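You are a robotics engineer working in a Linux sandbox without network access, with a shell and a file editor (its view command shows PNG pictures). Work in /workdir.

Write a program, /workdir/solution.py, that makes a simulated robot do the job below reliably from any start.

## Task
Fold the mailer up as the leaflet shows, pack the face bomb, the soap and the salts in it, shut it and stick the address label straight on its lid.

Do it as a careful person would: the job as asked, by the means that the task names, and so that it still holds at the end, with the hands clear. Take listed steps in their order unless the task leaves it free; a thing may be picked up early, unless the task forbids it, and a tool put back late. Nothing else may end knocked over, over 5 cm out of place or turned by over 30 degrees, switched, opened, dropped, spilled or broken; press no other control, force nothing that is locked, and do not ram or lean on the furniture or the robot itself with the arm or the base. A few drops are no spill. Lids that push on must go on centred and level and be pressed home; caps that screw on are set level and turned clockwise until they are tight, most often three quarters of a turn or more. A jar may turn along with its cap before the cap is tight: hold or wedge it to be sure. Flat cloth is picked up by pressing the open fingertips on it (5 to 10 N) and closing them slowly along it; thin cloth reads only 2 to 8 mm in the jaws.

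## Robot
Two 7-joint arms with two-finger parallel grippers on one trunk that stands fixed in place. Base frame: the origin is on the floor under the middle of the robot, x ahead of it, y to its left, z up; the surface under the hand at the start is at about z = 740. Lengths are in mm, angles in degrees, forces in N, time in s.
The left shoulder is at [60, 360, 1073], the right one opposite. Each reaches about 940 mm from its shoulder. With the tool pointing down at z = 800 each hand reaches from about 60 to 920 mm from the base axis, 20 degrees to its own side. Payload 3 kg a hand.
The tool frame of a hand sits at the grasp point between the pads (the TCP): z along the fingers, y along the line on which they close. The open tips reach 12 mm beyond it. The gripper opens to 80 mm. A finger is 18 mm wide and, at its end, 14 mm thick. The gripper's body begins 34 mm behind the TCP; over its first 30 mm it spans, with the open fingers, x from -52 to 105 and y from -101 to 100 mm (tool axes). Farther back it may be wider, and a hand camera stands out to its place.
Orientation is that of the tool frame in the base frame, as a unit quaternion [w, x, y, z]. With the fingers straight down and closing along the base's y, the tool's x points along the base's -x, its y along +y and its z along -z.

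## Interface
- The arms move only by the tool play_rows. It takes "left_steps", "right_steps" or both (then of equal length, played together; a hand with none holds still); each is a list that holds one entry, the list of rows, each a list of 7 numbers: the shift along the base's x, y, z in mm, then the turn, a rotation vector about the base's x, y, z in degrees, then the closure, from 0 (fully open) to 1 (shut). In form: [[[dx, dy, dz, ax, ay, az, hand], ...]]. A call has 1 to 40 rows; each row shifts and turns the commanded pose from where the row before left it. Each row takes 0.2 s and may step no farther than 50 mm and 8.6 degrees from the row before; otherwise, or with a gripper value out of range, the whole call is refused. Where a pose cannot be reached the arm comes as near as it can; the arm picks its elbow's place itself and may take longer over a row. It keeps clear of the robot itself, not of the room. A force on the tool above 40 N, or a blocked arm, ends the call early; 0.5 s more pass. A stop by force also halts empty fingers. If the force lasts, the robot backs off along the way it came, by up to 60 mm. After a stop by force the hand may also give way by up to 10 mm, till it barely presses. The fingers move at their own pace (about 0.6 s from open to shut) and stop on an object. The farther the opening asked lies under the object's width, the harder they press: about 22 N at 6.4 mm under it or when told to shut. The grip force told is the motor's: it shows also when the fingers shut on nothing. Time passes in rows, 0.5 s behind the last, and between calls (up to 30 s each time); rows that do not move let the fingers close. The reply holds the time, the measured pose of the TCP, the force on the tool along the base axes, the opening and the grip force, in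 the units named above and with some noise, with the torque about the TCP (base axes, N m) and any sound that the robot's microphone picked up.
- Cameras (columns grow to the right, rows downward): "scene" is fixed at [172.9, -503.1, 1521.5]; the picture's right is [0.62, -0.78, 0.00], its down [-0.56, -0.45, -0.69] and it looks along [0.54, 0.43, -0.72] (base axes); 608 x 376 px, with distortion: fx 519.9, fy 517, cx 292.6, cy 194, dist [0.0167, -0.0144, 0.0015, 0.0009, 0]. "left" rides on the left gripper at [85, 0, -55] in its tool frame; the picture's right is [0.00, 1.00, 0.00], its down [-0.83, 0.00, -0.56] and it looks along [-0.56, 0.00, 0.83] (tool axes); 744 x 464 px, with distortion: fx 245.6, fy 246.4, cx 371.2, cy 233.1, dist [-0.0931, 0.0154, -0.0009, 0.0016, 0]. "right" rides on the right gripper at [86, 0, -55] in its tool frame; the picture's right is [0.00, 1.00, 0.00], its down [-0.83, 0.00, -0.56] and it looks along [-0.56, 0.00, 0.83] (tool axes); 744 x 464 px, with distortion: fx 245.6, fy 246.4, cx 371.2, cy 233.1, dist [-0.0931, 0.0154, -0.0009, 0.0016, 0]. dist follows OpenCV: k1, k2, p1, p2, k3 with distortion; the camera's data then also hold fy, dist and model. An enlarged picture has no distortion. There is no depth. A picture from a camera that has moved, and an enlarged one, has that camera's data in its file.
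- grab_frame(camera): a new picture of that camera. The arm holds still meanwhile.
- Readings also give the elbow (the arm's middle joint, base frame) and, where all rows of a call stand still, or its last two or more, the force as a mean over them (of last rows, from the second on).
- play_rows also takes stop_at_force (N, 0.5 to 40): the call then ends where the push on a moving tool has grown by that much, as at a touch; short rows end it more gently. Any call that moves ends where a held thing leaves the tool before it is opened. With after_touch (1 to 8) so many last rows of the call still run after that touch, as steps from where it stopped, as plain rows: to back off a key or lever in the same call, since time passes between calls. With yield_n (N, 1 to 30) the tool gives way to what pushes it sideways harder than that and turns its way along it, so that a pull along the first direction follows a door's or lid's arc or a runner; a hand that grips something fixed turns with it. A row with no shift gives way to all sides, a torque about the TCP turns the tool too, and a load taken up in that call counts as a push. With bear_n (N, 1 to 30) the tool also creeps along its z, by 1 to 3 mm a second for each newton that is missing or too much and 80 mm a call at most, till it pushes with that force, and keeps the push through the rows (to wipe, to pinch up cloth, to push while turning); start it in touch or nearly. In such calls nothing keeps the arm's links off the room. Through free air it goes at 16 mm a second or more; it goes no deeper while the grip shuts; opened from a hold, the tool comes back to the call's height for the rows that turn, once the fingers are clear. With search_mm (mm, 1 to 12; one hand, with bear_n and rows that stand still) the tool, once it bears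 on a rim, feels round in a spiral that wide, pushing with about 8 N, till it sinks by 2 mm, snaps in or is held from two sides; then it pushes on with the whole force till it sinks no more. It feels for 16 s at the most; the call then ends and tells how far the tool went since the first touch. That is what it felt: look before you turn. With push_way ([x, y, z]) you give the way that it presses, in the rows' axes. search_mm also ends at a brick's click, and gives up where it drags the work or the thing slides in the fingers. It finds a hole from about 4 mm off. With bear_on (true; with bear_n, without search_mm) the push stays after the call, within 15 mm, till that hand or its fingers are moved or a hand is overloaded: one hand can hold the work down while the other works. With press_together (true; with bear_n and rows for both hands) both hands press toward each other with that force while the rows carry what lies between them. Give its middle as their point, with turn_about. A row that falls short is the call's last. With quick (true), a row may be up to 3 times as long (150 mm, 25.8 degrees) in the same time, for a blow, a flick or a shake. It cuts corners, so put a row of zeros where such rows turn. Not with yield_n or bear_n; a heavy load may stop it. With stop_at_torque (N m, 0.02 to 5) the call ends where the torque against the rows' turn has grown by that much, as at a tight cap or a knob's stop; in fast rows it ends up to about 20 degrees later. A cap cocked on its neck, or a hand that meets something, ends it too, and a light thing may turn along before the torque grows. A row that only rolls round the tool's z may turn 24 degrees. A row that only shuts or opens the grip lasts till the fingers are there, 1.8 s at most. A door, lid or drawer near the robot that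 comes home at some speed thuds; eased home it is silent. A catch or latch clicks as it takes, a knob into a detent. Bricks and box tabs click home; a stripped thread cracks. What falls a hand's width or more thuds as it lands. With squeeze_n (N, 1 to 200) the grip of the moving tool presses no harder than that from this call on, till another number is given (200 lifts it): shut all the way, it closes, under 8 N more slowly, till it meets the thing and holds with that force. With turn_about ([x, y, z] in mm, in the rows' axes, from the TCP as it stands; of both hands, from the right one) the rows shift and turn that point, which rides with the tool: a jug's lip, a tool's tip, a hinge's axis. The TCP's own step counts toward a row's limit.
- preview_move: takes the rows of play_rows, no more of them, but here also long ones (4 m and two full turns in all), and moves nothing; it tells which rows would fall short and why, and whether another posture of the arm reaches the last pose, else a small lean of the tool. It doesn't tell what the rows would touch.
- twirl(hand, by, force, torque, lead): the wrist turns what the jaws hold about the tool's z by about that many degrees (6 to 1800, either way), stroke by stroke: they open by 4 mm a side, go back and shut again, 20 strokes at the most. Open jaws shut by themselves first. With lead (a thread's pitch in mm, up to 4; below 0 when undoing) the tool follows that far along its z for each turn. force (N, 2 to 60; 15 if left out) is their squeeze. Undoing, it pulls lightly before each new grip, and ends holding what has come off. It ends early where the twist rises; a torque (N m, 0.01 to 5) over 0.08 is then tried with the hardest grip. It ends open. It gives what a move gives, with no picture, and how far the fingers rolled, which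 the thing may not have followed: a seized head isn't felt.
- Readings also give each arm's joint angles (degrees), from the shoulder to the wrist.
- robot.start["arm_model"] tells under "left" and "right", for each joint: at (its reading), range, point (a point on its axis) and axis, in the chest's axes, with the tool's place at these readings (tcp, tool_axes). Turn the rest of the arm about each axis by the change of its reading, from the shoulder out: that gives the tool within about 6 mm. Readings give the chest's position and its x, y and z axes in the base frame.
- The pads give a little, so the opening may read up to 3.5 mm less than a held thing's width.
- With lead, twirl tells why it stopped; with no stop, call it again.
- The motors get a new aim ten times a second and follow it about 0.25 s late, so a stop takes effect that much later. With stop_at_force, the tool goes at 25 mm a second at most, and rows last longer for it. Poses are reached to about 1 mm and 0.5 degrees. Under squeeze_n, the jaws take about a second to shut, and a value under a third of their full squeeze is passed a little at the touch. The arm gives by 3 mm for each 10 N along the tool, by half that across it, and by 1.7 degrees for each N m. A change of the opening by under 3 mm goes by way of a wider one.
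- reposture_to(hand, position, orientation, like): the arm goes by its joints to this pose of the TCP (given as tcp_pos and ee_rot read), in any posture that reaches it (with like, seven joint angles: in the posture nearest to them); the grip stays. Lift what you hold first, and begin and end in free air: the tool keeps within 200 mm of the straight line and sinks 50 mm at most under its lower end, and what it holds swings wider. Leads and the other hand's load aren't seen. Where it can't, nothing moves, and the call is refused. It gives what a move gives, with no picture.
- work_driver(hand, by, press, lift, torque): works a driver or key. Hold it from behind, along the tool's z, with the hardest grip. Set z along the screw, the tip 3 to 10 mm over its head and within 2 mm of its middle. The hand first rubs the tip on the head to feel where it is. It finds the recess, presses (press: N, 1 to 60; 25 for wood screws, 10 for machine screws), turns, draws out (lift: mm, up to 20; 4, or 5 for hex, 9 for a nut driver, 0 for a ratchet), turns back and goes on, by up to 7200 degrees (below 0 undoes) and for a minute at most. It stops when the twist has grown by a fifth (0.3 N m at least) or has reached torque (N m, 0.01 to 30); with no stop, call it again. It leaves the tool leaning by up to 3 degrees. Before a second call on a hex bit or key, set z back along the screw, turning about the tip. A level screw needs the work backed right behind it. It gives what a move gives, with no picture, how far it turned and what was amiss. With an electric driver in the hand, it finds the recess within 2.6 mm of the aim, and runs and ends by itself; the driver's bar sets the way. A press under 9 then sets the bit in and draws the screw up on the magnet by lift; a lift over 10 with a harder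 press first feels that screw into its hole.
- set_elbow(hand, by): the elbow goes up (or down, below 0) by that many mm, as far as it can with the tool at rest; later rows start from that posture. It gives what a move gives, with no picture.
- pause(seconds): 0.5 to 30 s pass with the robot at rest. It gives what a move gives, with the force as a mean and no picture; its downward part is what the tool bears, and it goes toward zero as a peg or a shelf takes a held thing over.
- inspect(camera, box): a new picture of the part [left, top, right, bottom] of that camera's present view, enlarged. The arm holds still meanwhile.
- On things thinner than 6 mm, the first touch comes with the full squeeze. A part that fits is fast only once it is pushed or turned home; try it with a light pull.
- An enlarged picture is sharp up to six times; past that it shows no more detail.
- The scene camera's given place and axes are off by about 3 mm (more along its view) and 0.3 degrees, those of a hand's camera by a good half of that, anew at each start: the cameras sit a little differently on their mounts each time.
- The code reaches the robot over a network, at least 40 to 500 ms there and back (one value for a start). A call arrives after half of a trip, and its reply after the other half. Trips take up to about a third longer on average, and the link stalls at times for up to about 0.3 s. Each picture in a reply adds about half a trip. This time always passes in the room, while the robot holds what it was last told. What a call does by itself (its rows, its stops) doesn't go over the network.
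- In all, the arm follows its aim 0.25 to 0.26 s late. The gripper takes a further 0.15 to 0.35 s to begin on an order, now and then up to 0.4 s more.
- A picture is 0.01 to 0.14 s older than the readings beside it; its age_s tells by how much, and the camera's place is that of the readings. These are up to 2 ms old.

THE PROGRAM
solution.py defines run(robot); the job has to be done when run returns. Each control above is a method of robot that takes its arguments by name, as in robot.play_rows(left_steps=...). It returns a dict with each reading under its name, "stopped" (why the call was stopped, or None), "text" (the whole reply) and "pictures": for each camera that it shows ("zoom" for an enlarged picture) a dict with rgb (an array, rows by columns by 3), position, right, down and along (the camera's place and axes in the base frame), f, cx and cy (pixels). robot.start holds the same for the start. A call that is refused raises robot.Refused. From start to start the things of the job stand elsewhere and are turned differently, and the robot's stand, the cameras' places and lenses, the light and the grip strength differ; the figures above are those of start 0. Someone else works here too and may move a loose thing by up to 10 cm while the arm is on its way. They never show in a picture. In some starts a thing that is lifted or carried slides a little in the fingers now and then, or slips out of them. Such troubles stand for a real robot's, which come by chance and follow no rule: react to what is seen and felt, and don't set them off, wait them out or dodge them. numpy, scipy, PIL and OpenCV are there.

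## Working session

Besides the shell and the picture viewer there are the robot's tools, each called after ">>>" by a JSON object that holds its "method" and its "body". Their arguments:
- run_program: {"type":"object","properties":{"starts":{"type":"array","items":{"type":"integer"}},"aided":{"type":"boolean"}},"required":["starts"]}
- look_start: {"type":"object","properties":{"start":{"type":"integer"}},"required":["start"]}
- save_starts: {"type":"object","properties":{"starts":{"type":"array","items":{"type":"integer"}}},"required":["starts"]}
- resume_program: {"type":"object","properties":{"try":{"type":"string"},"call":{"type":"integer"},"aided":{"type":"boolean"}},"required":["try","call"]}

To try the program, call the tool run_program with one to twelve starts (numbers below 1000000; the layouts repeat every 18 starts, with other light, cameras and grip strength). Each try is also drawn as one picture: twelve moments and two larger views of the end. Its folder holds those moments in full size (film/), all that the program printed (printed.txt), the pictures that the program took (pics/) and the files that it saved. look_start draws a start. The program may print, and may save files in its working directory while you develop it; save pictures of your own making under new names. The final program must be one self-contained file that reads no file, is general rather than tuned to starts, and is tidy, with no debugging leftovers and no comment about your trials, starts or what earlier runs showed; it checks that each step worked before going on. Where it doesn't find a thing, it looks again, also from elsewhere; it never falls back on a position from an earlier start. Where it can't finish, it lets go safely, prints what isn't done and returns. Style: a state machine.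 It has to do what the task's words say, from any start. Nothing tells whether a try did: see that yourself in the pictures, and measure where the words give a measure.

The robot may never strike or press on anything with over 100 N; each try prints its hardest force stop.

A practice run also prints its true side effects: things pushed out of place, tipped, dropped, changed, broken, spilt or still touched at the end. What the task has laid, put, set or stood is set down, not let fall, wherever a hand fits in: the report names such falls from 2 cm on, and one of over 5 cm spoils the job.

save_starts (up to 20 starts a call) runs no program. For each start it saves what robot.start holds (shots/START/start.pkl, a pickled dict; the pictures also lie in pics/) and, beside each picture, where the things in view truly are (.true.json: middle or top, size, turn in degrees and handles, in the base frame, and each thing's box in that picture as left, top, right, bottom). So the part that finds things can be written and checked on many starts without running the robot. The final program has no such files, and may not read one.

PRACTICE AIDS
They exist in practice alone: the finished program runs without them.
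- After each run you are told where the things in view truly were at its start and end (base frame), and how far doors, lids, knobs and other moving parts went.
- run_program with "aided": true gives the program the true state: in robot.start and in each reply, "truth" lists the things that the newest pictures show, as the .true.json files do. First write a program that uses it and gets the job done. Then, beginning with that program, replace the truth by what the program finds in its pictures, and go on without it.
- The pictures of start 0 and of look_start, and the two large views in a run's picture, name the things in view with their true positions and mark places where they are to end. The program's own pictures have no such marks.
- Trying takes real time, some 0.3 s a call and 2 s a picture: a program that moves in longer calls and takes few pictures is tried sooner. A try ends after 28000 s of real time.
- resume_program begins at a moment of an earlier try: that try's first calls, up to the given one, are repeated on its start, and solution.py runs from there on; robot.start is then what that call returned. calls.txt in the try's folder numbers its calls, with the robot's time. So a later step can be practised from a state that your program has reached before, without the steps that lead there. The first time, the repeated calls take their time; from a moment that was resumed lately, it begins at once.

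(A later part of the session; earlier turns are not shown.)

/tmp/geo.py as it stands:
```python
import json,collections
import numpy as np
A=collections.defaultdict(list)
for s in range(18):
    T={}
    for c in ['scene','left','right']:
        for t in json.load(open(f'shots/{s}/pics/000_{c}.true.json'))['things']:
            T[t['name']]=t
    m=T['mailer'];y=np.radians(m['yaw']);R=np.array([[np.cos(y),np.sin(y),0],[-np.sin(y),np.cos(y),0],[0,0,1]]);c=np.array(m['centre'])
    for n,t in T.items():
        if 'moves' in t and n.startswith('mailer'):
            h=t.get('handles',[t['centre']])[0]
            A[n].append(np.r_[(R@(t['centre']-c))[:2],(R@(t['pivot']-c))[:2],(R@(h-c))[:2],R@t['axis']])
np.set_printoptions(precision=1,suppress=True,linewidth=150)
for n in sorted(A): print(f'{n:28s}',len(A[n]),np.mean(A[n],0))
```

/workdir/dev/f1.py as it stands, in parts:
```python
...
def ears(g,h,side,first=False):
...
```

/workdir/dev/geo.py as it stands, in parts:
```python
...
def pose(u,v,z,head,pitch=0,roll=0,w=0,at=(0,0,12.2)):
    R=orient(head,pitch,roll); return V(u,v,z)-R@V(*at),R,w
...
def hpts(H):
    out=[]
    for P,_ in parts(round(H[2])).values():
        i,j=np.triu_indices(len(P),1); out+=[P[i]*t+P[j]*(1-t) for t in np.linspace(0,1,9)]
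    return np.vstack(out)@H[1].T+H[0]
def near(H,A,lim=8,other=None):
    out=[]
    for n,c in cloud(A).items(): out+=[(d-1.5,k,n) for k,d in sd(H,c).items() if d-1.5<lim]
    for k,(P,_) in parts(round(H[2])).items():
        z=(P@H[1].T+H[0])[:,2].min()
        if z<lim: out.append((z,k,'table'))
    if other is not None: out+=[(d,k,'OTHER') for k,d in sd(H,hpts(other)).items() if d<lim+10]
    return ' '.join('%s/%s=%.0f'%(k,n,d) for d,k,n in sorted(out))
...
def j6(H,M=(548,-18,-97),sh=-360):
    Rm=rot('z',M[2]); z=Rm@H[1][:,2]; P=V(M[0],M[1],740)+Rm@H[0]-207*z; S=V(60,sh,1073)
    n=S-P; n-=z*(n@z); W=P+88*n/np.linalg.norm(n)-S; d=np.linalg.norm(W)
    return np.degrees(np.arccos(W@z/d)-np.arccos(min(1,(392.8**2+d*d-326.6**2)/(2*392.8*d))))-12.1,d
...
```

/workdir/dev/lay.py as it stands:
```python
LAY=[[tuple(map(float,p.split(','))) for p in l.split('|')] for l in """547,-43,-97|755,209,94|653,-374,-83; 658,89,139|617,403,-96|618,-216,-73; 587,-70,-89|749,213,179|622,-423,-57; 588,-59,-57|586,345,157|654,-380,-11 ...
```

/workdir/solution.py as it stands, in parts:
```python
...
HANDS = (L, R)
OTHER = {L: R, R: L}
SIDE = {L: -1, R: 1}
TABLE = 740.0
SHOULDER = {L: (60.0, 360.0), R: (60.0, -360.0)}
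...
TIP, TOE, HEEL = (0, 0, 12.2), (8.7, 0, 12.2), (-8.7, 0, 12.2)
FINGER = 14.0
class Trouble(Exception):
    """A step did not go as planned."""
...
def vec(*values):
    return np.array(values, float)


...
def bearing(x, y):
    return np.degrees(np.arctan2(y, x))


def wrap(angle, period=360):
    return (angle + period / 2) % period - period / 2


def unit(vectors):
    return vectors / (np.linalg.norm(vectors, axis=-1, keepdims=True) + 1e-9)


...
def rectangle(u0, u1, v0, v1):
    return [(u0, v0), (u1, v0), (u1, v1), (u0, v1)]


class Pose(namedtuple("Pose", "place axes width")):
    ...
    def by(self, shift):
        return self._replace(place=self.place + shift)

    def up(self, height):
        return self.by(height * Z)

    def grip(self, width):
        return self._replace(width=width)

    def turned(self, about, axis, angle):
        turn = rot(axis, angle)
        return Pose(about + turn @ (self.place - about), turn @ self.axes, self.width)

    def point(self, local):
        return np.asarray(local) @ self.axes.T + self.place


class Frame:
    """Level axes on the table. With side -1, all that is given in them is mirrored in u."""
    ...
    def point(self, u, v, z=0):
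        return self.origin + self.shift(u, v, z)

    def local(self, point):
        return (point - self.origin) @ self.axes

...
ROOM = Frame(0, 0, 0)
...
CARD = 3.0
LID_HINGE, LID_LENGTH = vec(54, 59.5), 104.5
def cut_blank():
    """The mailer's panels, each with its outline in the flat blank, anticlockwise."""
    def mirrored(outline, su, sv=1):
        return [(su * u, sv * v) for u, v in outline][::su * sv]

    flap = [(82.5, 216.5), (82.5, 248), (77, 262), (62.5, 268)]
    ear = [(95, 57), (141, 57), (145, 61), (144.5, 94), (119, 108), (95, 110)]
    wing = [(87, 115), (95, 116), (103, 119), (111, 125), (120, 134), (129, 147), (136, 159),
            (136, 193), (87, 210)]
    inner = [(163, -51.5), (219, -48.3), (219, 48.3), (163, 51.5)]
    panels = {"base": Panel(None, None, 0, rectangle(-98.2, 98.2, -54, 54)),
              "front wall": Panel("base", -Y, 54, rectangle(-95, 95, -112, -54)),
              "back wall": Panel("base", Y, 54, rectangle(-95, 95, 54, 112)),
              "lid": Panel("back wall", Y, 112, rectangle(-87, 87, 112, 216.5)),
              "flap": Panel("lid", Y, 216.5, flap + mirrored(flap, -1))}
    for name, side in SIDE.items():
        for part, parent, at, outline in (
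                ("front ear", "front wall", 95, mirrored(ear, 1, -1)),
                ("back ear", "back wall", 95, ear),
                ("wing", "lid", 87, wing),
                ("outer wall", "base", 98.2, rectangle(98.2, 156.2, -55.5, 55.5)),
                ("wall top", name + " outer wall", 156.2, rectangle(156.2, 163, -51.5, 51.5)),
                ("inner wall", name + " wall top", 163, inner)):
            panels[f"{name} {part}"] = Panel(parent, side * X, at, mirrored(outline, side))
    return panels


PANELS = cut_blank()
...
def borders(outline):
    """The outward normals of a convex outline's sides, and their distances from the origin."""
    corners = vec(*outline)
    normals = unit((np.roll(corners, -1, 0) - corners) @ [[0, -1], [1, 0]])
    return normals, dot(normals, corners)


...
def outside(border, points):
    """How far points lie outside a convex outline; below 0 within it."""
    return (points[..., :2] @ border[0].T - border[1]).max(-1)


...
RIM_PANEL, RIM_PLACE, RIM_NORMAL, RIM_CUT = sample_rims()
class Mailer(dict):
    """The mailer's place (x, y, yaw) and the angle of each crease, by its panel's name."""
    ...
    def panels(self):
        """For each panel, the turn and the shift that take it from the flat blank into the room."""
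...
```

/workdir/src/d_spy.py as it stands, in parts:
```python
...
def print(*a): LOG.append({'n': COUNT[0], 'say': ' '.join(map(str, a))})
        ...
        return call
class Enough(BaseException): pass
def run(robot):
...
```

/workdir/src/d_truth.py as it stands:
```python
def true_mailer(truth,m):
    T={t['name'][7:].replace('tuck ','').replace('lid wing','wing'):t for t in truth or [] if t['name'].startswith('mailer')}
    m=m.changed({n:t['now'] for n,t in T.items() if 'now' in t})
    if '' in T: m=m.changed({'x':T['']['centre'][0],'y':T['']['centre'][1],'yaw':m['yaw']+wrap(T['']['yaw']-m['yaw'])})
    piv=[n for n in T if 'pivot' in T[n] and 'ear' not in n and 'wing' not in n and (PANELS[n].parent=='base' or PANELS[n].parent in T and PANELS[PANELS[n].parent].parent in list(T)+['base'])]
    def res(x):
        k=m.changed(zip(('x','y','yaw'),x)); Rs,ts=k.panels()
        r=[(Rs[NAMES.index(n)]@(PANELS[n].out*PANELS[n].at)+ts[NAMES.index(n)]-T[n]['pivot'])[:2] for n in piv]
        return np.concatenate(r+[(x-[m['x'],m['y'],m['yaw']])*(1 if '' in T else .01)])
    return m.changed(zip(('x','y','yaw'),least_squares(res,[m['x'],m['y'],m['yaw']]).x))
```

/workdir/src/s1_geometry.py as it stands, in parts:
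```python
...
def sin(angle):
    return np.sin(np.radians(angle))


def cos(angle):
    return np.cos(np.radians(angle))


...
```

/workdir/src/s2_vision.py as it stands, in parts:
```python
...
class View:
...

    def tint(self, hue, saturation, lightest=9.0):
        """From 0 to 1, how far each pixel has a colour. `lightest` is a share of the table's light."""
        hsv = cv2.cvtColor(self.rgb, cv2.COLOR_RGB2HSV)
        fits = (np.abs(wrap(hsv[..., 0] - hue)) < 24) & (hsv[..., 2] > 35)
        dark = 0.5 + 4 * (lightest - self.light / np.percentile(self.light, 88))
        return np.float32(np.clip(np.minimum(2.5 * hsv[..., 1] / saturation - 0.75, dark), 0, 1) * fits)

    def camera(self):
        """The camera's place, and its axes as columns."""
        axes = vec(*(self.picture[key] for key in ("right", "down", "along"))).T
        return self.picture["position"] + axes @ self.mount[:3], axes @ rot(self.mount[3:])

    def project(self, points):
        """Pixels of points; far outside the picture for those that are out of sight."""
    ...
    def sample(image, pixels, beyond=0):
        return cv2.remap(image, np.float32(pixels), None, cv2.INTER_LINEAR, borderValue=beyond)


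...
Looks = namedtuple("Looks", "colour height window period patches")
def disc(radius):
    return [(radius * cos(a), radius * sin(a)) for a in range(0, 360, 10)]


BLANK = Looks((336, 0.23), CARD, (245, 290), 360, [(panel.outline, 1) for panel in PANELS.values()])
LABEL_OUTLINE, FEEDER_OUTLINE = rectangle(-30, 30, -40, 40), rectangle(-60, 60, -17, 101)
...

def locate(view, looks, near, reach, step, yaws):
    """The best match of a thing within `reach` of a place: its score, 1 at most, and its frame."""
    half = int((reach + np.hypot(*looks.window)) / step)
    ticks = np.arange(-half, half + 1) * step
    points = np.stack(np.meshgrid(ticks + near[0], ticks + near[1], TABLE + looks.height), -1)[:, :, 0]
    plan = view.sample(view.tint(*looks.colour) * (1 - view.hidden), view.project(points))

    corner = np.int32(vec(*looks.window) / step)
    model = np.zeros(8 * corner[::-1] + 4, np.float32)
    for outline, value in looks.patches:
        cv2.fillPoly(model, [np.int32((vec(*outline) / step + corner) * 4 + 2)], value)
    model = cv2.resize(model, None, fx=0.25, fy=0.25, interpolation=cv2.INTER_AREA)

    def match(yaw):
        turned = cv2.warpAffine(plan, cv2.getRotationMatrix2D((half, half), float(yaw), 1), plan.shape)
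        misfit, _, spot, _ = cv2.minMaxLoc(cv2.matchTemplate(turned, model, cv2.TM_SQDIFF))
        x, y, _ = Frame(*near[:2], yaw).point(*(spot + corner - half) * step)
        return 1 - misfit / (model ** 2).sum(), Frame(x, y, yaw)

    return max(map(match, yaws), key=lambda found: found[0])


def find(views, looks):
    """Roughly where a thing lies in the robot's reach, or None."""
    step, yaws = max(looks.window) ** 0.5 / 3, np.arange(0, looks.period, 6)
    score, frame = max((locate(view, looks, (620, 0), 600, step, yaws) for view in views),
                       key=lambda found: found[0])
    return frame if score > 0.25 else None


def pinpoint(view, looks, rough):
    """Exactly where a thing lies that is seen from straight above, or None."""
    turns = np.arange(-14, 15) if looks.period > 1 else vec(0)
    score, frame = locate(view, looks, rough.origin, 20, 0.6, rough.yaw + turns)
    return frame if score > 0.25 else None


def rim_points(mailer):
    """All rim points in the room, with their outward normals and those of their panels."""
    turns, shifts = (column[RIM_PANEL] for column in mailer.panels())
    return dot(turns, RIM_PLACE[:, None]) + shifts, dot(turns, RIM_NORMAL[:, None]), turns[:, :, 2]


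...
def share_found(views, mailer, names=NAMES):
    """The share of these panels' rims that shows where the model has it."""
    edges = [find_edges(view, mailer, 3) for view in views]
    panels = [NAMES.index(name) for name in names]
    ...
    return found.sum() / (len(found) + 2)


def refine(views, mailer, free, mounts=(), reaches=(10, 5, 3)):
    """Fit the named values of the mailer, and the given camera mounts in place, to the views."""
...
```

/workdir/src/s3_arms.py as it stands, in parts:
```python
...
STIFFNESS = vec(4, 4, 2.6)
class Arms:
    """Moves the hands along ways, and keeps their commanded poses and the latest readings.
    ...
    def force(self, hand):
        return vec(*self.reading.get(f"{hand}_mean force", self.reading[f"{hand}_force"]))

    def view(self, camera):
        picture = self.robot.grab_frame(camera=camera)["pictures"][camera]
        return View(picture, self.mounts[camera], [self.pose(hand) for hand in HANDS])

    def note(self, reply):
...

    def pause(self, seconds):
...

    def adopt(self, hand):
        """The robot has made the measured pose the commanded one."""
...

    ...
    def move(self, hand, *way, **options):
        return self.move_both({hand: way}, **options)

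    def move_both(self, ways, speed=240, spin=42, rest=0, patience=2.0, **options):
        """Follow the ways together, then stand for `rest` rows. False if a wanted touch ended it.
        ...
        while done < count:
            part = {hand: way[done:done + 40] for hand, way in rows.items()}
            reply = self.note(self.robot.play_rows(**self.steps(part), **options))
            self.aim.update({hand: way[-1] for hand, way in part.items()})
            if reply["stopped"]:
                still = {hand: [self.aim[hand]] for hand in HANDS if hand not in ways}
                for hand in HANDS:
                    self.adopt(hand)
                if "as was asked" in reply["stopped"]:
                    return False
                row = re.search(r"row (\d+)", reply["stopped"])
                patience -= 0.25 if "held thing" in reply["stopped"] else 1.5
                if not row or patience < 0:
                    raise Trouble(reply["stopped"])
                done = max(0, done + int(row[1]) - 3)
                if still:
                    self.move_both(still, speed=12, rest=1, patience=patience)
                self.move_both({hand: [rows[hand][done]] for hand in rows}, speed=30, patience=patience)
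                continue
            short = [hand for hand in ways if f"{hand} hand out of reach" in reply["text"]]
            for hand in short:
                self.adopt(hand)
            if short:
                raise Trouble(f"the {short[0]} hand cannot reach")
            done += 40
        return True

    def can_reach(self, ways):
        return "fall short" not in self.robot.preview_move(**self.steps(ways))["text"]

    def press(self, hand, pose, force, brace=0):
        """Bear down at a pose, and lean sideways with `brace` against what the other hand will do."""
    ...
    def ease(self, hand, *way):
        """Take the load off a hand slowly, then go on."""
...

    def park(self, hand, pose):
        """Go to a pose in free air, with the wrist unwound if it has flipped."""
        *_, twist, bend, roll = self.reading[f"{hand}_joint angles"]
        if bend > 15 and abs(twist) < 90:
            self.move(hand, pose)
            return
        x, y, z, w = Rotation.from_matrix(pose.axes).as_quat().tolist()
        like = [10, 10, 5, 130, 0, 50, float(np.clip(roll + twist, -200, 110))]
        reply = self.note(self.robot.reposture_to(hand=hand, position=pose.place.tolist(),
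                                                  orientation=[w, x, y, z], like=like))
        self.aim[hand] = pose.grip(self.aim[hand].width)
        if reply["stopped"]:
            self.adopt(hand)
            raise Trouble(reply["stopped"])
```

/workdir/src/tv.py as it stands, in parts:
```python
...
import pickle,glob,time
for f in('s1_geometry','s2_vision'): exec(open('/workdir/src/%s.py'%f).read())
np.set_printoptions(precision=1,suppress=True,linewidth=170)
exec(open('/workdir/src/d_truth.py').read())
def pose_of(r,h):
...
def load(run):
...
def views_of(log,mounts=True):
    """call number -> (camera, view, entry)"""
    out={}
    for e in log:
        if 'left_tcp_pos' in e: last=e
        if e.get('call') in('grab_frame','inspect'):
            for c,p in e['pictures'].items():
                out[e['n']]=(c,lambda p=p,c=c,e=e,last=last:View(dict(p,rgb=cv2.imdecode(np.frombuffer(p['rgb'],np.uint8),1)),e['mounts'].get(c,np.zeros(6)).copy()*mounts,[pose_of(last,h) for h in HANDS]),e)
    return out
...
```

```bash
cd /workdir/dev; cat > e7.py <<'E'
from geo import *
def A(e): return dict(front=87,back=86,lid=13,feR=-11,feL=-11,beR=max(e,-11),beL=-11)
def mk(e,h,p,ro,w,r=42,z=35):
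    u,v=95+r*np.cos(np.radians(e))+1.5*np.sin(np.radians(e)),56-r*np.sin(np.radians(e))+1.5*np.cos(np.radians(e))
    return pose(u,v,z,h,p,ro,w,(-8.7,-w/2,12.2))
for x in((-20,-12,33,-8,64,85,45),(-25,-12,33,-8,64,46),(-11,-14,33,-8,60),(-11,-14,30,-8,60),(10,-22,32,-3,52),(30,-30,31,3,44),(50,-44,29,9,36),(70,-64,28,13,34),(90,-86,28,9,35),(110,-91,28,1,35),(130,-90,30,0,41),(150,-89,32,0,41)):
    H=mk(*x); P=hpts(H); lo=P[P[:,2]<82]; print(x[0],near(H,A(x[0]),14),'| umax',lo[lo[:,0].argmax()].round(),'zmin %.0f'%(P[P[:,0]>225,2].min() if P[:,0].max()>225 else 999))
FE=[(134,-85,22,-90,0,0),(137,-56,22,-80,0,4),(135,-44,22,-75,0,8),(128,-30,22,-70,0,12),(117,-20,22,-70,0,14),(103,-16,22,-75,0,14),(88,-18,23,-82,0,14),(74,-29,24,-90,0,14)]
for p in FE:
    H=pose(*p); P=hpts(H); lo=P[P[:,2]<82]; print(near(H,dict(A(90)),12),'| umax',lo[lo[:,0].argmax()].round())
E
python3 e7.py; cd ..; for r in 041 051 053 060; do echo $r; cut -c1-170 runs/${r}_*/out.txt | grep -v '^   >' | head -24; done
```

```text
-20  | umax [309.  27.  44.] zmin 32
-25 bbox/wingR=-5 body/feR=1 f-1/beR=6 f+1/outR=9 body/wingR=13 | umax [271.  17.  34.] zmin 22
-11 f-1/beR=-5 body/feR=1 bbox/wingR=2 f+1/outR=9 body/front=13 | umax [269.   3.  34.] zmin 22
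-11 f-1/beR=-5 bbox/wingR=1 body/feR=3 f+1/outR=10 body/front=12 body/wingR=12 | umax [269.   3.  42.] zmin 28
10 f-1/beR=-3 bbox/wingR=5 body/feR=8 f+1/outR=14 | umax [265. -20.  39.] zmin 28
30 f-1/beR=-0 bbox/wingR=7 body/feR=13 | umax [256. -41.  42.] zmin 32
50 f-1/beR=-0 bbox/wingR=7 body/feR=12 f+1/feR=14 | umax [235.  49.  81.] zmin 43
70 f-1/beR=-0 bbox/wingR=10 body/front=11 | umax [230.   7.  81.] zmin 72
90 f-1/beR=-0 | umax [196. -38.  80.] zmin 999
110 f-1/beR=-0 | umax [166.   3.  81.] zmin 999
130 f-1/beR=0 bbox/lid=13 | umax [150. -25.  61.] zmin 999
150 f-1/beR=0 bbox/lid=6 brk/front=8 | umax [141. -32.  80.] zmin 999
body/front=9 f+1/feR=9 f-1/feR=9 body/feR=10 | umax [ 235. -105.   68.]
f+1/feR=-7 f-1/feR=-2 body/front=10 | umax [245. -61.  78.]
f+1/feR=1 f-1/feR=7 | umax [248. -39.  81.]
stub/wingR=10 f+1/feR=10 | umax [245. -13.  79.]
stub/wingR=0 stub/flap=4 bbox/wingR=5 stub/lid=7 l7/wingR=11 | umax [237.  -2.  80.]
stub/wingR=-4 stub/flap=-3 stub/lid=-2 bbox/wingR=4 l7/wingR=8 bbox/lid=11 f+1/beR=12 f-1/beR=12 | umax [224.  -8.  80.]
stub/flap=-5 stub/lid=-2 stub/wingR=-2 bbox/wingR=8 bbox/lid=11 f+1/beR=11 f-1/beR=11 l7/wingR=11 l6/flap=11 | umax [209. -25.  81.]
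stub/flap=4 body/front=8 body/feR=9 stub/lid=9 stub/wingR=10 | umax [192.  -6.  78.]
041
[70] tilt L(-58,-57,52)(0.8,0.9,-0.5)w3/41 R(247,-6,11)(-0.2,0.3,-0.4) M(0,0,16)0/6 B=81 F=81 feL=-11 oL=2 lid=11 beR=90 feR=92
    inner z 33.0
[71] under L(-59,-57,51)(-2.1,-0.2,-0.5)w3/41 R(219,-7,12)(1.9,0.5,-0.1) M(-1,-0,16)0/6 
[72] down L(-55,-55,39)(-0.5,-1.1,6.0)w3/41 R(217,-7,21)(1.1,0.3,-0.1) M(0,0,2)-1/0 F=86 oL=1 iR=6 oR=10 tR=6
[73] a60 L(-55,-55,39)(-0.2,0.4,4.8)w3/42 R(164,-6,86)(2.0,-1.0,0.0) M(-1,2,2)0/0 B=79 oR=55
[75] p140 L(-55,-55,39)(0.3,-0.1,5.6)w3/41 R(93,3,25)(-1.5,0.1,1.2)w61/1 M(-1,2,1)0/0 iR=75 oR=88 tR=70
[84] shut R(94,3,25)(-1.4,-2.2,1.9)w9/3 M(-0,2,1)0/0 B=81 feR=90 iR=118 oR=90 tR=62
[85] press R(94,3,18)(4.0,-3.3,17.9)w10/4 M(-0,2,1)0/0 iR=113 tR=66
[86] press R(94,4,17)(0.3,-1.3,23.8)w10/6 M(-1,2,1)0/0 iR=101 tR=79
[87] press R(94,4,17)(0.2,-1.5,24.6)w10/6 M(-1,2,1)0/0 B=83 iR=99 tR=81
[88] press R(94,4,17)(1.9,-0.2,26.7)w10/5 M(-1,2,1)0/0 
[90] free R(96,-16,99)(0.3,0.8,-0.7)w30/0 M(-1,2,2)0/0 iR=98
[91] back L(-55,-55,38)(0.2,1.8,8.2)w3/41 R(70,125,141)(0.7,-1.5,1.0) M(-1,3,1)1/0 lid=-31
[93]  L(-55,-56,38)(-1.8,0.0,9.5)w3/41 R(200,-19,160)(1.0,0.9,-1.1) M(-0,1,1)0/0 lid=-13
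[94]  L(-201,-70,130)(0.6,0.6,-0.1) R(200,-19,160)(-0.6,0.1,-0.7) M(1,1,1)0/0 
[97] pinch R(55,-57,36)(-0.4,-0.4,4.9)w3/41 M(1,1,2)-2/0 
[101] held L(-68,40,36)(-0.1,-0.5,0.2) M(1,0,1)0/0 beL=167
[102] free L(-133,-29,80)(-1.5,0.2,0.0) M(1,0,1)0/0 beL=99
[104] held L(-74,-29,24)(-0.3,0.6,0.0) M(1,-1,1)0/0 feL=152
[106] free L(-136,-24,86)(1.4,0.4,-0.2) M(1,0,2)0/0 feL=90
[107] stood L(-95,15,48)(-0.2,1.8,7.4) M(1,0,1)0/0 
[110]  L(-149,-25,100)(0.7,0.5,0.1) R(56,-56,35)(-0.9,0.4,4.4)w3/41 M(0,-1,2)0/0 
[112] tilt L(-247,-3,11)(0.1,0.1,0.2) R(60,-56,48)(0.2,-0.4,-0.9)w3/41 M(2,0,20)0/5 B=91
    inner z 39.0
051
[158] pinch R(95,-30,38)(0.5,-0.2,5.6)w9/41 M(0,-1,1)0/0 B=91 F=87 iL=90 lid=-14 feR=90 iR=99 oR=90 tR=81
[161]  L(-126,33,122)(-0.6,0.4,-0.1) M(-1,-1,2)1/0 wgL=34 oL=90 tL=89 beR=90
[162]  L(-82,23,122)(-2.0,-0.1,0.2) M(-0,1,2)0/0 wgL=130 lid=-1
[164] free L(-200,-1,151)(-0.5,-0.8,0.5) M(0,0,2)0/0 wgL=71
[166] pinch L(-94,-32,39)(-0.0,-1.3,5.5)w9/41 M(1,-1,2)0/0 feL=90 tR=80
[167] ABORT L(-95,-31,39)(-0.0,0.7,4.9)w9/41 R(197,16,145)(0.4,-1.0,0.4) M(0,0,2)0/0 
053
[158] pinch R(94,-29,39)(0.1,-0.4,4.8)w9/41 M(-1,-0,1)0/0 B=91 F=87 iL=90 lid=-14 feR=90 iR=99 oR=90 tR=81
[161]  L(-126,33,122)(-2.5,0.5,-0.6) M(0,-2,2)1/0 wgL=32 oL=90 tL=89 beR=90
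[162]  L(-67,43,122)(-0.9,-1.2,-0.1) M(2,1,2)-1/0 wgL=158 lid=-9
[164] free L(-200,-1,151)(-0.4,0.7,-0.3) M(0,-1,2)0/0 wgL=91 lid=-3
    park right (3,9,9,152,-33,-1,28) (-11,3,19,139,3,34,-36)
[167] pinch L(-94,-31,39)(-0.9,-0.2,4.9)w9/41 M(1,1,2)0/0 feL=90
[170]  R(126,34,120)(1.3,1.0,-1.0) M(0,-1,2)0/0 beL=90 wgR=33
[171]  R(68,43,121)(0.9,-1.0,-0.6) M(-1,1,2)1/0 lid=-7 wgR=160
[173] free R(200,-1,152)(-0.4,-0.2,0.9) M(-1,-0,1)1/0 lid=-2 wgR=92
[177] bent R(19,100,170)(-0.8,-0.8,6.6)w3/41 M(-0,1,1)0/0 lid=-20 flap=51
[180] above R(20,83,180)(-0.2,0.4,-0.3)w80/0 M(1,1,2)0/0 lid=-3 flap=23
[181]  R(19,70,165)(0.6,-0.7,6.9)w80/0 M(1,1,1)0/0 lid=-6 flap=48
[183]  R(19,47,130)(-1.4,-1.6,2.9)w80/0 M(1,1,1)0/0 B=84 tR=79 flap=95
[185] free R(150,60,259)(-0.2,-0.4,0.1) M(1,1,1)0/0 lid=-3
    park left (21,11,0,149,-1,-0,0) (-17,9,29,133,-2,35,-34)
[191] l55 L(-9,-68,49)(0.6,-2.0,-0.9)w70/0 R(30,21,125)(-0.2,2.8,2.1) M(1,-1,2)-1/0 B=91 lid=30 flap=48
[194] l42 L(-10,-108,117)(0.5,0.1,0.0)w70/0 R(29,5,114)(0.6,1.3,3.8) M(-0,-25,1)-5/0 lid=27
[195]  L(-10,-65,120)(-0.4,-1.2,-0.1)w70/0 R(29,5,114)(0.6,1.6,3.2) M(0,-30,1)-6/0 lid=24
[196] l40 L(-9,-63,107)(-1.0,-2.5,1.2)w70/0 R(30,5,112)(2.5,3.8,3.2) M(-2,-38,1)-7/0 lid=16 flap=59
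[197] l36 L(-10,-61,93)(-1.7,-5.4,2.4)w70/0 R(30,2,110)(1.1,5.0,8.5) M(-2,-38,1)-7/0 lid=19 flap=72
[198] l31 L(-10,-59,79)(-1.8,-10.3,-0.5)w70/0 R(30,2,107)(-0.2,16.0,15.3) M(-2,-38,1)-7/0 flap=87
[198] ABORT L(-10,-59,79)(-1.8,-10.3,-0.5)w70/0 R(30,2,107)(-0.2,16.0,15.3) M(-2,-38,1)-7/0 
060
[189] look L(-14,41,249)(1.3,0.3,-0.4)w76/0 R(165,107,44)(0.7,0.7,-0.3)w60/0 M(0,0,1)0/0 B=84 wgL=91 lid=-3 beR=89 feR=89 iR=100 wgR=92 oR=90 tR=79 flap=48
[190] touch L(-15,-17,149)(-0.1,0.7,3.4)w76/0 M(0,0,1)0/0 F=86 tL=89 lid=25 flap=82
[191] stop L(-14,-17,149)(0.1,-1.6,3.8)w76/0 R(35,93,24)(0.0,2.5,2.3)w60/0 M(1,-1,1)0/0 B=89 lid=23
[192] a58 L(-15,-28,134)(-0.8,-1.1,5.0)w76/0 R(34,95,27)(-0.3,0.5,-1.2)w60/0 M(1,-1,1)-1/0 lid=31 flap=96
[193] a50 L(-14,-37,117)(-0.3,-3.4,5.1)w76/0 R(34,97,29)(-0.2,0.8,-0.5)w60/0 M(1,0,1)-1/0 lid=41 flap=104
[194] a42 L(-14,-42,101)(-0.4,-3.9,4.8)w76/0 R(35,101,28)(-0.2,1.7,1.2)w60/0 M(1,2,1)-1/0 feL=89 lid=50 flap=107
[195] a33 L(-15,-48,86)(-0.5,-3.3,2.6)w76/0 R(34,104,28)(-0.9,1.8,1.5)w60/0 M(1,4,1)0/0 iL=91 lid=54 flap=104
[196] a25 L(-14,-52,73)(0.4,-3.0,0.3)w77/0 R(34,107,29)(-1.4,3.8,4.0)w60/0 M(1,5,1)0/0 B=91 oL=90 lid=59
[197] a18 L(-15,-55,65)(0.1,-4.2,0.7)w76/0 R(34,109,29)(-0.3,0.7,7.1)w60/0 M(1,5,1)0/0 lid=63 flap=101
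[199] off L(-17,-119,86)(0.6,1.0,0.6)w76/0 R(34,109,28)(0.1,1.1,6.1)w60/0 M(1,5,1)0/0 
[200] a12 R(35,111,27)(0.7,0.5,10.9)w60/0 M(1,5,1)0/0 lid=66 flap=99
[201] a6 R(34,112,25)(1.0,2.8,14.1)w60/0 M(1,5,1)0/0 F=85 lid=68
[202] a0 R(34,112,19)(-0.3,3.5,12.0)w60/0 M(1,3,1)0/0 lid=79 flap=97
[203]  R(34,112,16)(0.3,1.7,7.8)w60/0 M(1,3,1)0/0 lid=83 flap=94
[204]  R(34,112,14)(0.3,1.0,8.7)w60/0 M(1,3,1)0/0 lid=88 flap=91
[205]  R(34,111,17)(0.2,0.0,0.1)w61/0 M(1,1,1)-1/0 
[207] free R(60,80,159)(0.6,0.8,-0.6)w61/0 M(1,1,1)-1/0 
[208]  L(-16,-118,85)(0.0,0.0,-0.0)w76/0 R(60,80,159)(0.0,0.0,0.0)w61/0 M(1,1,1)-1/0 
```

```bash
cd /workdir/dev; cat > e7.py <<'E'
from geo import *
def A(e,lid=13): return dict(front=87,back=86,lid=lid,feR=-11,feL=-11,beR=max(e,-8),beL=-11)
def mk(e,h,p,ro,w,r=42,z=36):
    u,v=95+r*np.cos(np.radians(e))+1.5*np.sin(np.radians(e)),56-r*np.sin(np.radians(e))+1.5*np.cos(np.radians(e))
    return pose(u,v,z,h,p,ro,w,(-8.7,-w/2,12.2))
for x in((-12,0,31,-5,80,85,50),(-24,0,31,-5,80,47,38),(-8,0,31,-5,80,43,38),(10,-8,31,-3,70,43,38),(30,-20,31,0,56,43,37),(50,-38,30,6,42,43),(70,-62,28,12,36,43),(90,-86,28,9,35),(110,-91,28,1,35),(130,-90,30,0,41),(150,-89,32,0,41)):
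    H=mk(*x); P=hpts(H); lo=P[P[:,2]<82]; print(x[0],near(H,A(x[0]),14),'| umax',lo[lo[:,0].argmax()].round(),'zmin %.0f'%(P[P[:,0]>225,2].min() if P[:,0].max()>225 else 999))
def fr(e,h,p,ro,w,r=42,z=24):
    u,v=95+r*np.cos(np.radians(e))+1.5*np.sin(np.radians(e)),-(55-r*np.sin(np.radians(e))+1.5*np.cos(np.radians(e)))
    return pose(u,v,z,h,p,ro,w,(-8.7,w/2,12.2))
FE=[(134,-85,22,-90,0,0),(137,-56,22,-80,0,4),(135,-44,22,-75,3,8),(128,-30,22,-70,8,12),(117,-20,22,-70,12,14),(103,-16,22,-75,14,14),(88,-18,23,-82,14,14),(74,-29,24,-90,10,14)]
for p,e in zip(FE,(-11,10,30,55,80,105,130,155)):
    H=pose(*p); P=hpts(H); lo=P[P[:,2]<82]; print(near(H,dict(A(90),feR=e),12),'| umax',lo[lo[:,0].argmax()].round())
E
python3 e7.py
```

```text
-12  | umax [323.  41.  55.] zmin 43
-24 bbox/wingR=-0 f-1/beR=11 f+1/outR=13 | umax [282.  43.  43.] zmin 31
-8 f-1/beR=-2 bbox/wingR=11 f+1/outR=13 | umax [282.  29.  43.] zmin 31
10 f-1/beR=-1 | umax [278.   4.  44.] zmin 33
30 f-1/beR=-0 f+1/feR=12 | umax [265. -28.  44.] zmin 34
50 f-1/beR=0 f+1/feR=9 body/feR=11 bbox/wingR=12 | umax [239. -66.  46.] zmin 38
70 f-1/beR=-0 body/front=11 bbox/wingR=12 f+1/front=12 body/feR=13 | umax [227.  10.  79.] zmin 79
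90 f-1/beR=0 | umax [196. -38.  81.] zmin 999
110 f-1/beR=-0 | umax [166.   4.  81.] zmin 999
130 f-1/beR=-0 bbox/lid=13 | umax [150. -25.  62.] zmin 999
150 f-1/beR=-0 bbox/lid=7 brk/front=9 | umax [141. -32.  81.] zmin 999
body/front=9 f+1/feR=9 f-1/feR=9 body/feR=10 | umax [ 235. -105.   68.]
f+1/feR=-4 f-1/feR=-3 body/front=10 | umax [245. -61.  78.]
f+1/feR=-4 f-1/feR=0 | umax [249. -42.  80.]
f+1/feR=-3 f-1/feR=3 f-1/outR=12 | umax [249. -21.  81.]
f+1/feR=-1 f-1/feR=6 f-1/outR=10 body/front=12 | umax [242. -13.  79.]
f+1/feR=0 body/front=7 body/feR=8 f-1/outR=10 f+1/beR=10 f-1/beR=10 f+1/outR=12 | umax [229. -22.  78.]
f+1/feR=-3 body/feR=5 body/front=8 f-1/feR=8 f-1/beR=9 f+1/beR=11 f-1/outR=11 | umax [212. -40.  79.]
f+1/feR=-3 body/front=1 body/feR=3 f-1/feR=4 f+1/front=11 f-1/front=11 | umax [193. -52.  82.]
```

```bash
cd /workdir/dev; python3 - <<'E'
import pickle,glob,numpy as np
for r in(28,30,32,35,38,41,53,60,61,62):
    l=[e for e in pickle.load(open(glob.glob(f'../runs/{r:03d}_*/S.pkl')[0],'rb'))['log'] if 'left_joint angles' in e]
    o=''
    for h in('left','right'):
        q=np.array([e[h+'_joint angles'] for e in l]); i=q[:,5].argmin(); o+=f" {h[0]} n{l[i]['n']} j4max {q[:,3].max():.0f} j5 {q[:,4].min():.0f}..{q[:,4].max():.0f} j6min {q[i,5]:.0f} j7 {q[:,6].min():.0f}..{q[:,6].max():.0f} |"
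    print(r,o)
from geo import *
for name,H,sh in(('front',pose(18,-80,45,-90,35),-360),('front2',pose(18,-95,40,-90,28,20),-360),('ear',pose(95,14,35,-86,28,9),-360),('earL',pose(-95,14,35,-94,28,-9),360),('wing',pose(105,18,120,-62,28),-360),('label',pose(0,0,116,0,0,-42),-360),('pinchs',pose(95,-30,38,-90,25),-360)):
    print(name,[[round(j6(H,(x,y,-90),sh)[0]) for y in(-130,0,110)] for x in(510,535,560,600)],round(j6(H,sh=sh)[0]))
E
```

```text
28  l n11 j4max 85 j5 -12..-11 j6min 66 j7 -148..-147 | r n11 j4max 149 j5 -138..5 j6min -7 j7 44..112 |
30  l n37 j4max 133 j5 -8..38 j6min 20 j7 -148..33 | r n30 j4max 132 j5 -87..-27 j6min 41 j7 35..96 |
32  l n55 j4max 133 j5 34..56 j6min 8 j7 -117..-108 | r n54 j4max 138 j5 -133..-57 j6min 1 j7 -19..108 |
35  l n56 j4max 133 j5 55..55 j6min 8 j7 -117..-116 | r n56 j4max 149 j5 -63..23 j6min -22 j7 -73..80 |
38  l n99 j4max 155 j5 2..111 j6min -22 j7 -140..29 | r n136 j4max 163 j5 -25..46 j6min -5 j7 -119..42 |
41  l n107 j4max 155 j5 -20..68 j6min -13 j7 -131..57 | r n157 j4max 155 j5 -34..94 j6min 1 j7 -144..61 |
53  l n169 j4max 149 j5 -113..69 j6min -9 j7 -110..119 | r n163 j4max 152 j5 -61..50 j6min -9 j7 -129..98 |
60  l n197 j4max 137 j5 -82..-17 j6min 18 j7 44..112 | r n205 j4max 106 j5 -39..-20 j6min 45 j7 -62..-40 |
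61  l n209 j4max 148 j5 -6..11 j6min 22 j7 -53..-35 | r n218 j4max 147 j5 -30..37 j6min -25 j7 -183..-43 |
62  l n238 j4max 131 j5 -6..-5 j6min 38 j7 -53..-53 | r n238 j4max 131 j5 88..101 j6min -33 j7 -138..-117 |
front [[-31, -12, 2], [-30, -12, 2], [-29, -12, 2], [-27, -11, 3]] -7
front2 [[-47, -36, -24], [-43, -34, -23], [-40, -32, -21], [-34, -28, -19]] -32
ear [[-30, -24, -14], [-27, -22, -13], [-24, -19, -11], [-19, -15, -7]] -21
earL [[-12, -24, -30], [-11, -22, -27], [-9, -19, -24], [-6, -15, -19]] -18
wing [[-13, -11, -5], [-11, -9, -3], [-9, -7, -2], [-6, -4, 1]] -10
label [[-25, -8, 6], [-24, -8, 6], [-23, -7, 6], [-21, -6, 7]] -3
pinchs [[-25, -12, 0], [-22, -11, 1], [-20, -9, 2], [-16, -6, 4]] -8
```

```bash
cd /workdir/src; cat >> s2_vision.py <<'E'
def shadow(view, mailer):
    """The mailer's looks from one camera: its panels as they cover the table."""
    eye, frame, patches = view.camera()[0], mailer.frame(), []
    for turn, shift, panel in zip(*mailer.panels(), PANELS.values()):
        rays = vec(*panel.outline) @ turn[:, :2].T + shift - eye
        points = eye + rays * (TABLE + 30 - eye[2]) / np.minimum(rays[:, 2:], -20)
        patches.append((frame.local(points)[:, :2], 1))
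    return BLANK._replace(height=30, patches=patches)


def recognise(views, mailer, names):
    """The mailer as the views show it, with the named creases looked for at any angle."""
    return refine(views, mailer, ["x", "y", "yaw", *names])
E
python3 - <<'E'
s=open('s2_vision.py').read()
a=s.index('    def tint('); b=s.index('    def camera(')
s=s[:a]+'''    def tint(self, hue, saturation):
        """From 0 to 1, how far each pixel has a colour."""
        hsv = cv2.cvtColor(self.rgb, cv2.COLOR_RGB2HSV)
        fits = (np.abs(wrap(hsv[..., 0] - hue)) < 24) & (hsv[..., 2] > 35)
        return np.clip(2.5 * hsv[..., 1] / saturation - 0.75, 0, 1) * fits

    def darker(self, share):
        """From 0 to 1, how far each pixel has less than this share of the table's light."""
        return np.clip(0.5 + 4 * (share - self.light / np.percentile(self.light, 88)), 0, 1)

'''+s[b:]
a=s.index('BLANK = Looks'); b=s.index('def locate')
s=s[:a]+'''def coloured(hue, saturation):
    return lambda view: view.tint(hue, saturation)


def slate(view):
    return np.maximum(view.tint(216, 0.15) * view.darker(0.65), view.darker(0.3))


LABEL_OUTLINE, FEEDER_OUTLINE = rectangle(-30, 30, -40, 40), rectangle(-60, 60, -17, 101)
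TRAY_OUTLINE = rectangle(-130, 130, -58, 58)
BLANK = Looks(coloured(336, 0.23), CARD, (245, 290), 360, [(panel.outline, 1) for panel in PANELS.values()])
FEEDER = Looks(slate, 75, (80, 120), 360, [(FEEDER_OUTLINE, 1), (LABEL_OUTLINE, 0)])
STUCK_LABEL = Looks(BLANK.colour, 62, (42, 48), 180, [(rectangle(-50, 50, -50, 50), 1), (LABEL_OUTLINE, 0)])
GOODS = {"face bomb": Looks(coloured(46, 0.5), 10, (34, 34), 1, [(disc(23), 1)]),
         "soap": Looks(coloured(260, 0.27), 22, (32, 32), 1, [(disc(22), 1), (disc(16), 0.4)]),
         "salts": Looks(coloured(142, 0.25), 25, (30, 40), 180, [(rectangle(-20, 20, -30, 30), 1)])}


'''+s[b:]
s=s.replace("view.sample(view.tint(*looks.colour) * (1 - view.hidden), view.project(points))","view.sample(np.float32(looks.colour(view) * (1 - view.hidden)), view.project(points))")
open('s2_vision.py','w').write(s)
E
cat > s4_bench.py <<'E'
# ------------------------------------------------------------------------------ the workbench

BLANK_MIDDLE = (0, 45)
# Where the right hand comes lower than the feeder's top while it folds the ears.
EAR_ROOM = vec((240, -130, 0), (262, -80, 0), (280, -35, 0), (295, 10, 0), (295, 55, 0), (260, 90, 0),
               (230, 130, 0))


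class Bench:
    """What is known of the things on the table, and which hand holds the mailer."""

    def __init__(self, robot):
        self.arms = Arms(robot)
        self.mailer = self.feeder = self.tray = None
        self.goods = {}
        self.hold, self.way_out = None, []

    def scan(self, wanted):
        """Look over the table, from ever more places, until all wanted things are found."""
        views = []
        for stage in (((600, 360), (600, 160)), ((480, 260),), ((720, 260),), ((520, 480),)):
            for x, y in stage:
                self.arms.move_both({hand: [ROOM(x, -SIDE[hand] * y, 300, 180, -15)] for hand in HANDS})
                views += map(self.arms.view, HANDS)
            found = {name: find(views, looks) for name, looks in wanted.items()}
            if all(found.values()):
                return found, views
        raise Trouble("cannot find the " + ", ".join(name for name in found if not found[name]))

    def look_down(self, hand, looks, rough, head=180, height=130):
        """Find a thing exactly, with the camera as nearly above it as the arm reaches."""
        shoulder = vec(*SHOULDER[hand])
        out = rough.origin[:2] - shoulder - 70 * vec(cos(head), sin(head))
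        x, y = shoulder + unit(out) * min(np.linalg.norm(out), 740)
        self.arms.move(hand, ROOM(x, y, looks.height + height, head, width=80))
        return pinpoint(self.arms.view(hand), looks, rough)

    def look(self, *names):
        """Look at the mailer with the free hands, and measure its place and the named creases."""
        hands = [hand for hand in HANDS if not self.hold or self.hold[0] != hand]
        self.arms.park({hand: self.mailer.frame(hand)(175, -60, 200, -25, -15, width=80) for hand in hands})
        self.measure([self.arms.view(hand) for hand in HANDS], names)

    def measure(self, views, names=()):
        self.mailer = recognise(views, self.mailer, names)

    def expect(self, angles):
        """Note the angles that some creases should have by now, and see how they really stand."""
        self.mailer.update(angles)
        self.look(*angles)

    def crowding(self, x, y, yaw, ear_room=False):
        """By how much each low point of the mailer would come too near the tray or the feeder."""
        points = self.mailer.frame().local(rim_points(self.mailer)[0][RIM_CUT][::3])
        for_feeder = np.vstack([points[points[:, 2] < 80], EAR_ROOM * ear_room])
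        frame, gaps = Frame(x, y, yaw), []
        for thing, outline, low in ((self.tray, TRAY_OUTLINE, points[points[:, 2] < 30]),
                                    (self.feeder, FEEDER_OUTLINE, for_feeder)):
            gaps.append(outside(borders(outline), thing.local(low @ frame.axes.T + frame.origin)))
        return np.maximum(18 - np.concatenate(gaps), 0)

    def better_spot(self):
        """A spot (x, y, yaw) in front of the robot with room to work; None if the present one will do."""
        def drawbacks(spot):
            x, y, yaw = spot
            crowding = self.crowding(x, y, yaw, ear_room=self.mailer["right front ear"] < 60)
            return np.append(crowding / 3, [(x - 545) / 10, y / 30, wrap(yaw + 93 - 0.08 * y) / 3])

        here = vec(self.mailer["x"], self.mailer["y"], self.mailer["yaw"])
        best = min((least_squares(drawbacks, (545, y, -93)) for y in (-100, 0, 100)), key=lambda fit: fit.cost)
        change = best.x - here
        change[2] = wrap(change[2])
        near = np.abs(change / (12, 20, 4)).max() < 1 and drawbacks(here)[:-3].max() < best.fun[:-3].max() + 2.5
        return None if near else here + change

    def route(self, goal):
        """Spots that lead the mailer to a goal, clear of the tray and the feeder."""
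        here = vec(self.mailer["x"], self.mailer["y"], self.mailer["yaw"])
        yaws = np.linspace(here[2], goal[2], int(abs(goal[2] - here[2]) / 7) + 4)
        arms = vec(*(Frame(0, 0, yaw).shift(*BLANK_MIDDLE)[:2] for yaw in yaws))
        ends = here[:2] + arms[0], goal[:2] + arms[-1]

        def spots(middles):
            return np.c_[np.vstack([ends[0], middles.reshape(-1, 2), ends[1]]) - arms, yaws]

        def drawbacks(middles):
            way = spots(middles)
            return np.concatenate([np.diff(way[:, :2] + arms, axis=0).ravel() / 3,
                                   [np.linalg.norm(self.crowding(*spot), 4) for spot in way]])

        return spots(least_squares(drawbacks, np.linspace(*ends, len(yaws))[1:-1].ravel(), max_nfev=12).x)

    def pinch(self, hand, wall):
        """Hold the mailer by its front wall or by the side wall next to this hand."""
        if self.hold == (hand, wall):
            return
        if self.hold:
            self.let_go()
            self.look()
        frame = self.mailer.frame(hand)
        if wall == "front":
            grasp = frame(55, self.mailer.point("front wall", 0, -99)[1], 36, 0, 26, -4, 34)
            way = [frame(190, -70, 130, -20, 20, width=34), frame(65, -72, 100, 0, 26, -4, 34), grasp.up(40)]
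        else:
            grasp = frame(95, -30, 38, -90, 25, width=44)
            way = [frame(190, -25, 120, -70, 20, width=44), grasp.up(45)]
        self.arms.move(hand, *way, 100, grasp, grasp.grip(0), 10, grasp.grip(0).up(-2), rest=2, squeeze_n=200)
        self.hold, self.way_out = (hand, wall), [grasp, *way[::-1]]
        if not 1.5 < self.arms.pose(hand).width < (6 if wall == "front" else 13):
            raise Trouble(f"the {hand} hand has not got hold of the mailer")
        goal = self.better_spot()
        if goal is not None:
            way = [moved(grasp.grip(0), frame, Frame(*spot)) for spot in self.route(goal)]
            self.arms.move(hand, 40, *(pose.up(2) for pose in way), 10, way[-1].up(-2), spin=15, rest=2)
            self.way_out = [moved(pose, frame, Frame(*goal)) for pose in self.way_out]
            self.mailer.update(zip(("x", "y", "yaw"), goal))
            self.look()

    def let_go(self):
        """End the hold on the mailer."""
        if self.hold:
            hand, (grasp, above, *away) = self.hold[0], self.way_out
            self.hold = None
            self.arms.move(hand, 10, grasp.grip(0), grasp, 100, above, 240, *away)


def moved(pose, old, new):
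    """A pose that goes along when one frame is moved onto another."""
    return pose.turned(old.origin, Z, new.yaw - old.yaw).by(new.origin - old.origin)
E
cat > s5_steps.py <<'E'
# ------------------------------------------------------------------------------ laying out the blank

def survey(job):
    """Find all things, and correct the hand cameras' mounts on the flat blank."""
    arms = job.arms
    found, views = job.scan({"blank": BLANK, "label": FEEDER, **GOODS})
    blank, job.feeder, job.goods = found.pop("blank"), found.pop("label"), found
    first, middle, last = (frame.origin[:2] for frame in job.goods.values())
    job.tray = Frame(*(first + middle + last) / 3, bearing(*(last - first)))
    x, y, _ = blank.point(*BLANK_MIDDLE)
    for head in (170, 90, 10):
        arms.move_both({hand: [ROOM(min(x, 620) + 40 * cos(head), y - 170 * SIDE[hand], 150, -SIDE[hand] * head)]
                        for hand in HANDS})
        views += map(arms.view, HANDS)
    rough = Mailer(x=blank.origin[0], y=blank.origin[1], yaw=blank.yaw)
    job.mailer = refine(views, refine(views, rough, list(rough)), list(rough), [arms.mounts[hand] for hand in HANDS])
    if min(share_found([view], job.mailer) for view in views[-8:]) < 0.6:
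        raise Trouble("the blank does not look as expected")


# Inner corners of the blank's right half that shut fingertips fit into: u, v and the way out.
NOOKS = ((155, -61.4, -45), (155, 61.4, 45), (90.7, 217.4, 35))
OPPOSITE_NOOKS = ((0, 2), (2, 0), (0, 1), (1, 0))


def in_nook(spot, nook, side, gap=0.5):
    u, v, head = NOOKS[nook]
    return Frame(*spot, side)(u + gap * cos(head), v + gap * sin(head), 1.3, head, -12, at=HEEL)


def best_nooks(route):
    """The nook and side for each hand that serve for most of a route, and that part of it."""
    choices = []
    for (a, b), side in product(OPPOSITE_NOOKS, (1, -1)):
        lines = [in_nook(spot, a, side).place - in_nook(spot, b, -side).place for spot in route]
        skew = vec(*(abs(bearing(y, x)) for x, y, _ in lines))
        count = int(np.cumprod(skew < 58).sum())
        choices.append((count, -skew[:count].max(initial=0), {L: (a, side), R: (b, -side)}))
    count, _, nooks = max(choices, key=lambda choice: choice[:2])
    return nooks, route[:count]


def place_blank(job):
    """Slide the flat blank to a good spot, caught between the fingertips of both hands."""
    arms = job.arms
    for _ in range(6):
        goal = job.better_spot()
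        if goal is None:
            return
        nooks, route = best_nooks(job.route(goal))
        first, last = ({hand: in_nook(spot, *nooks[hand], gap=7) for hand in HANDS} for spot in route[[0, -1]])
        arms.move_both({hand: [ROOM(*first[hand].place[:2], 130, -90 * SIDE[hand]), first[hand].up(90)]
                        for hand in HANDS})
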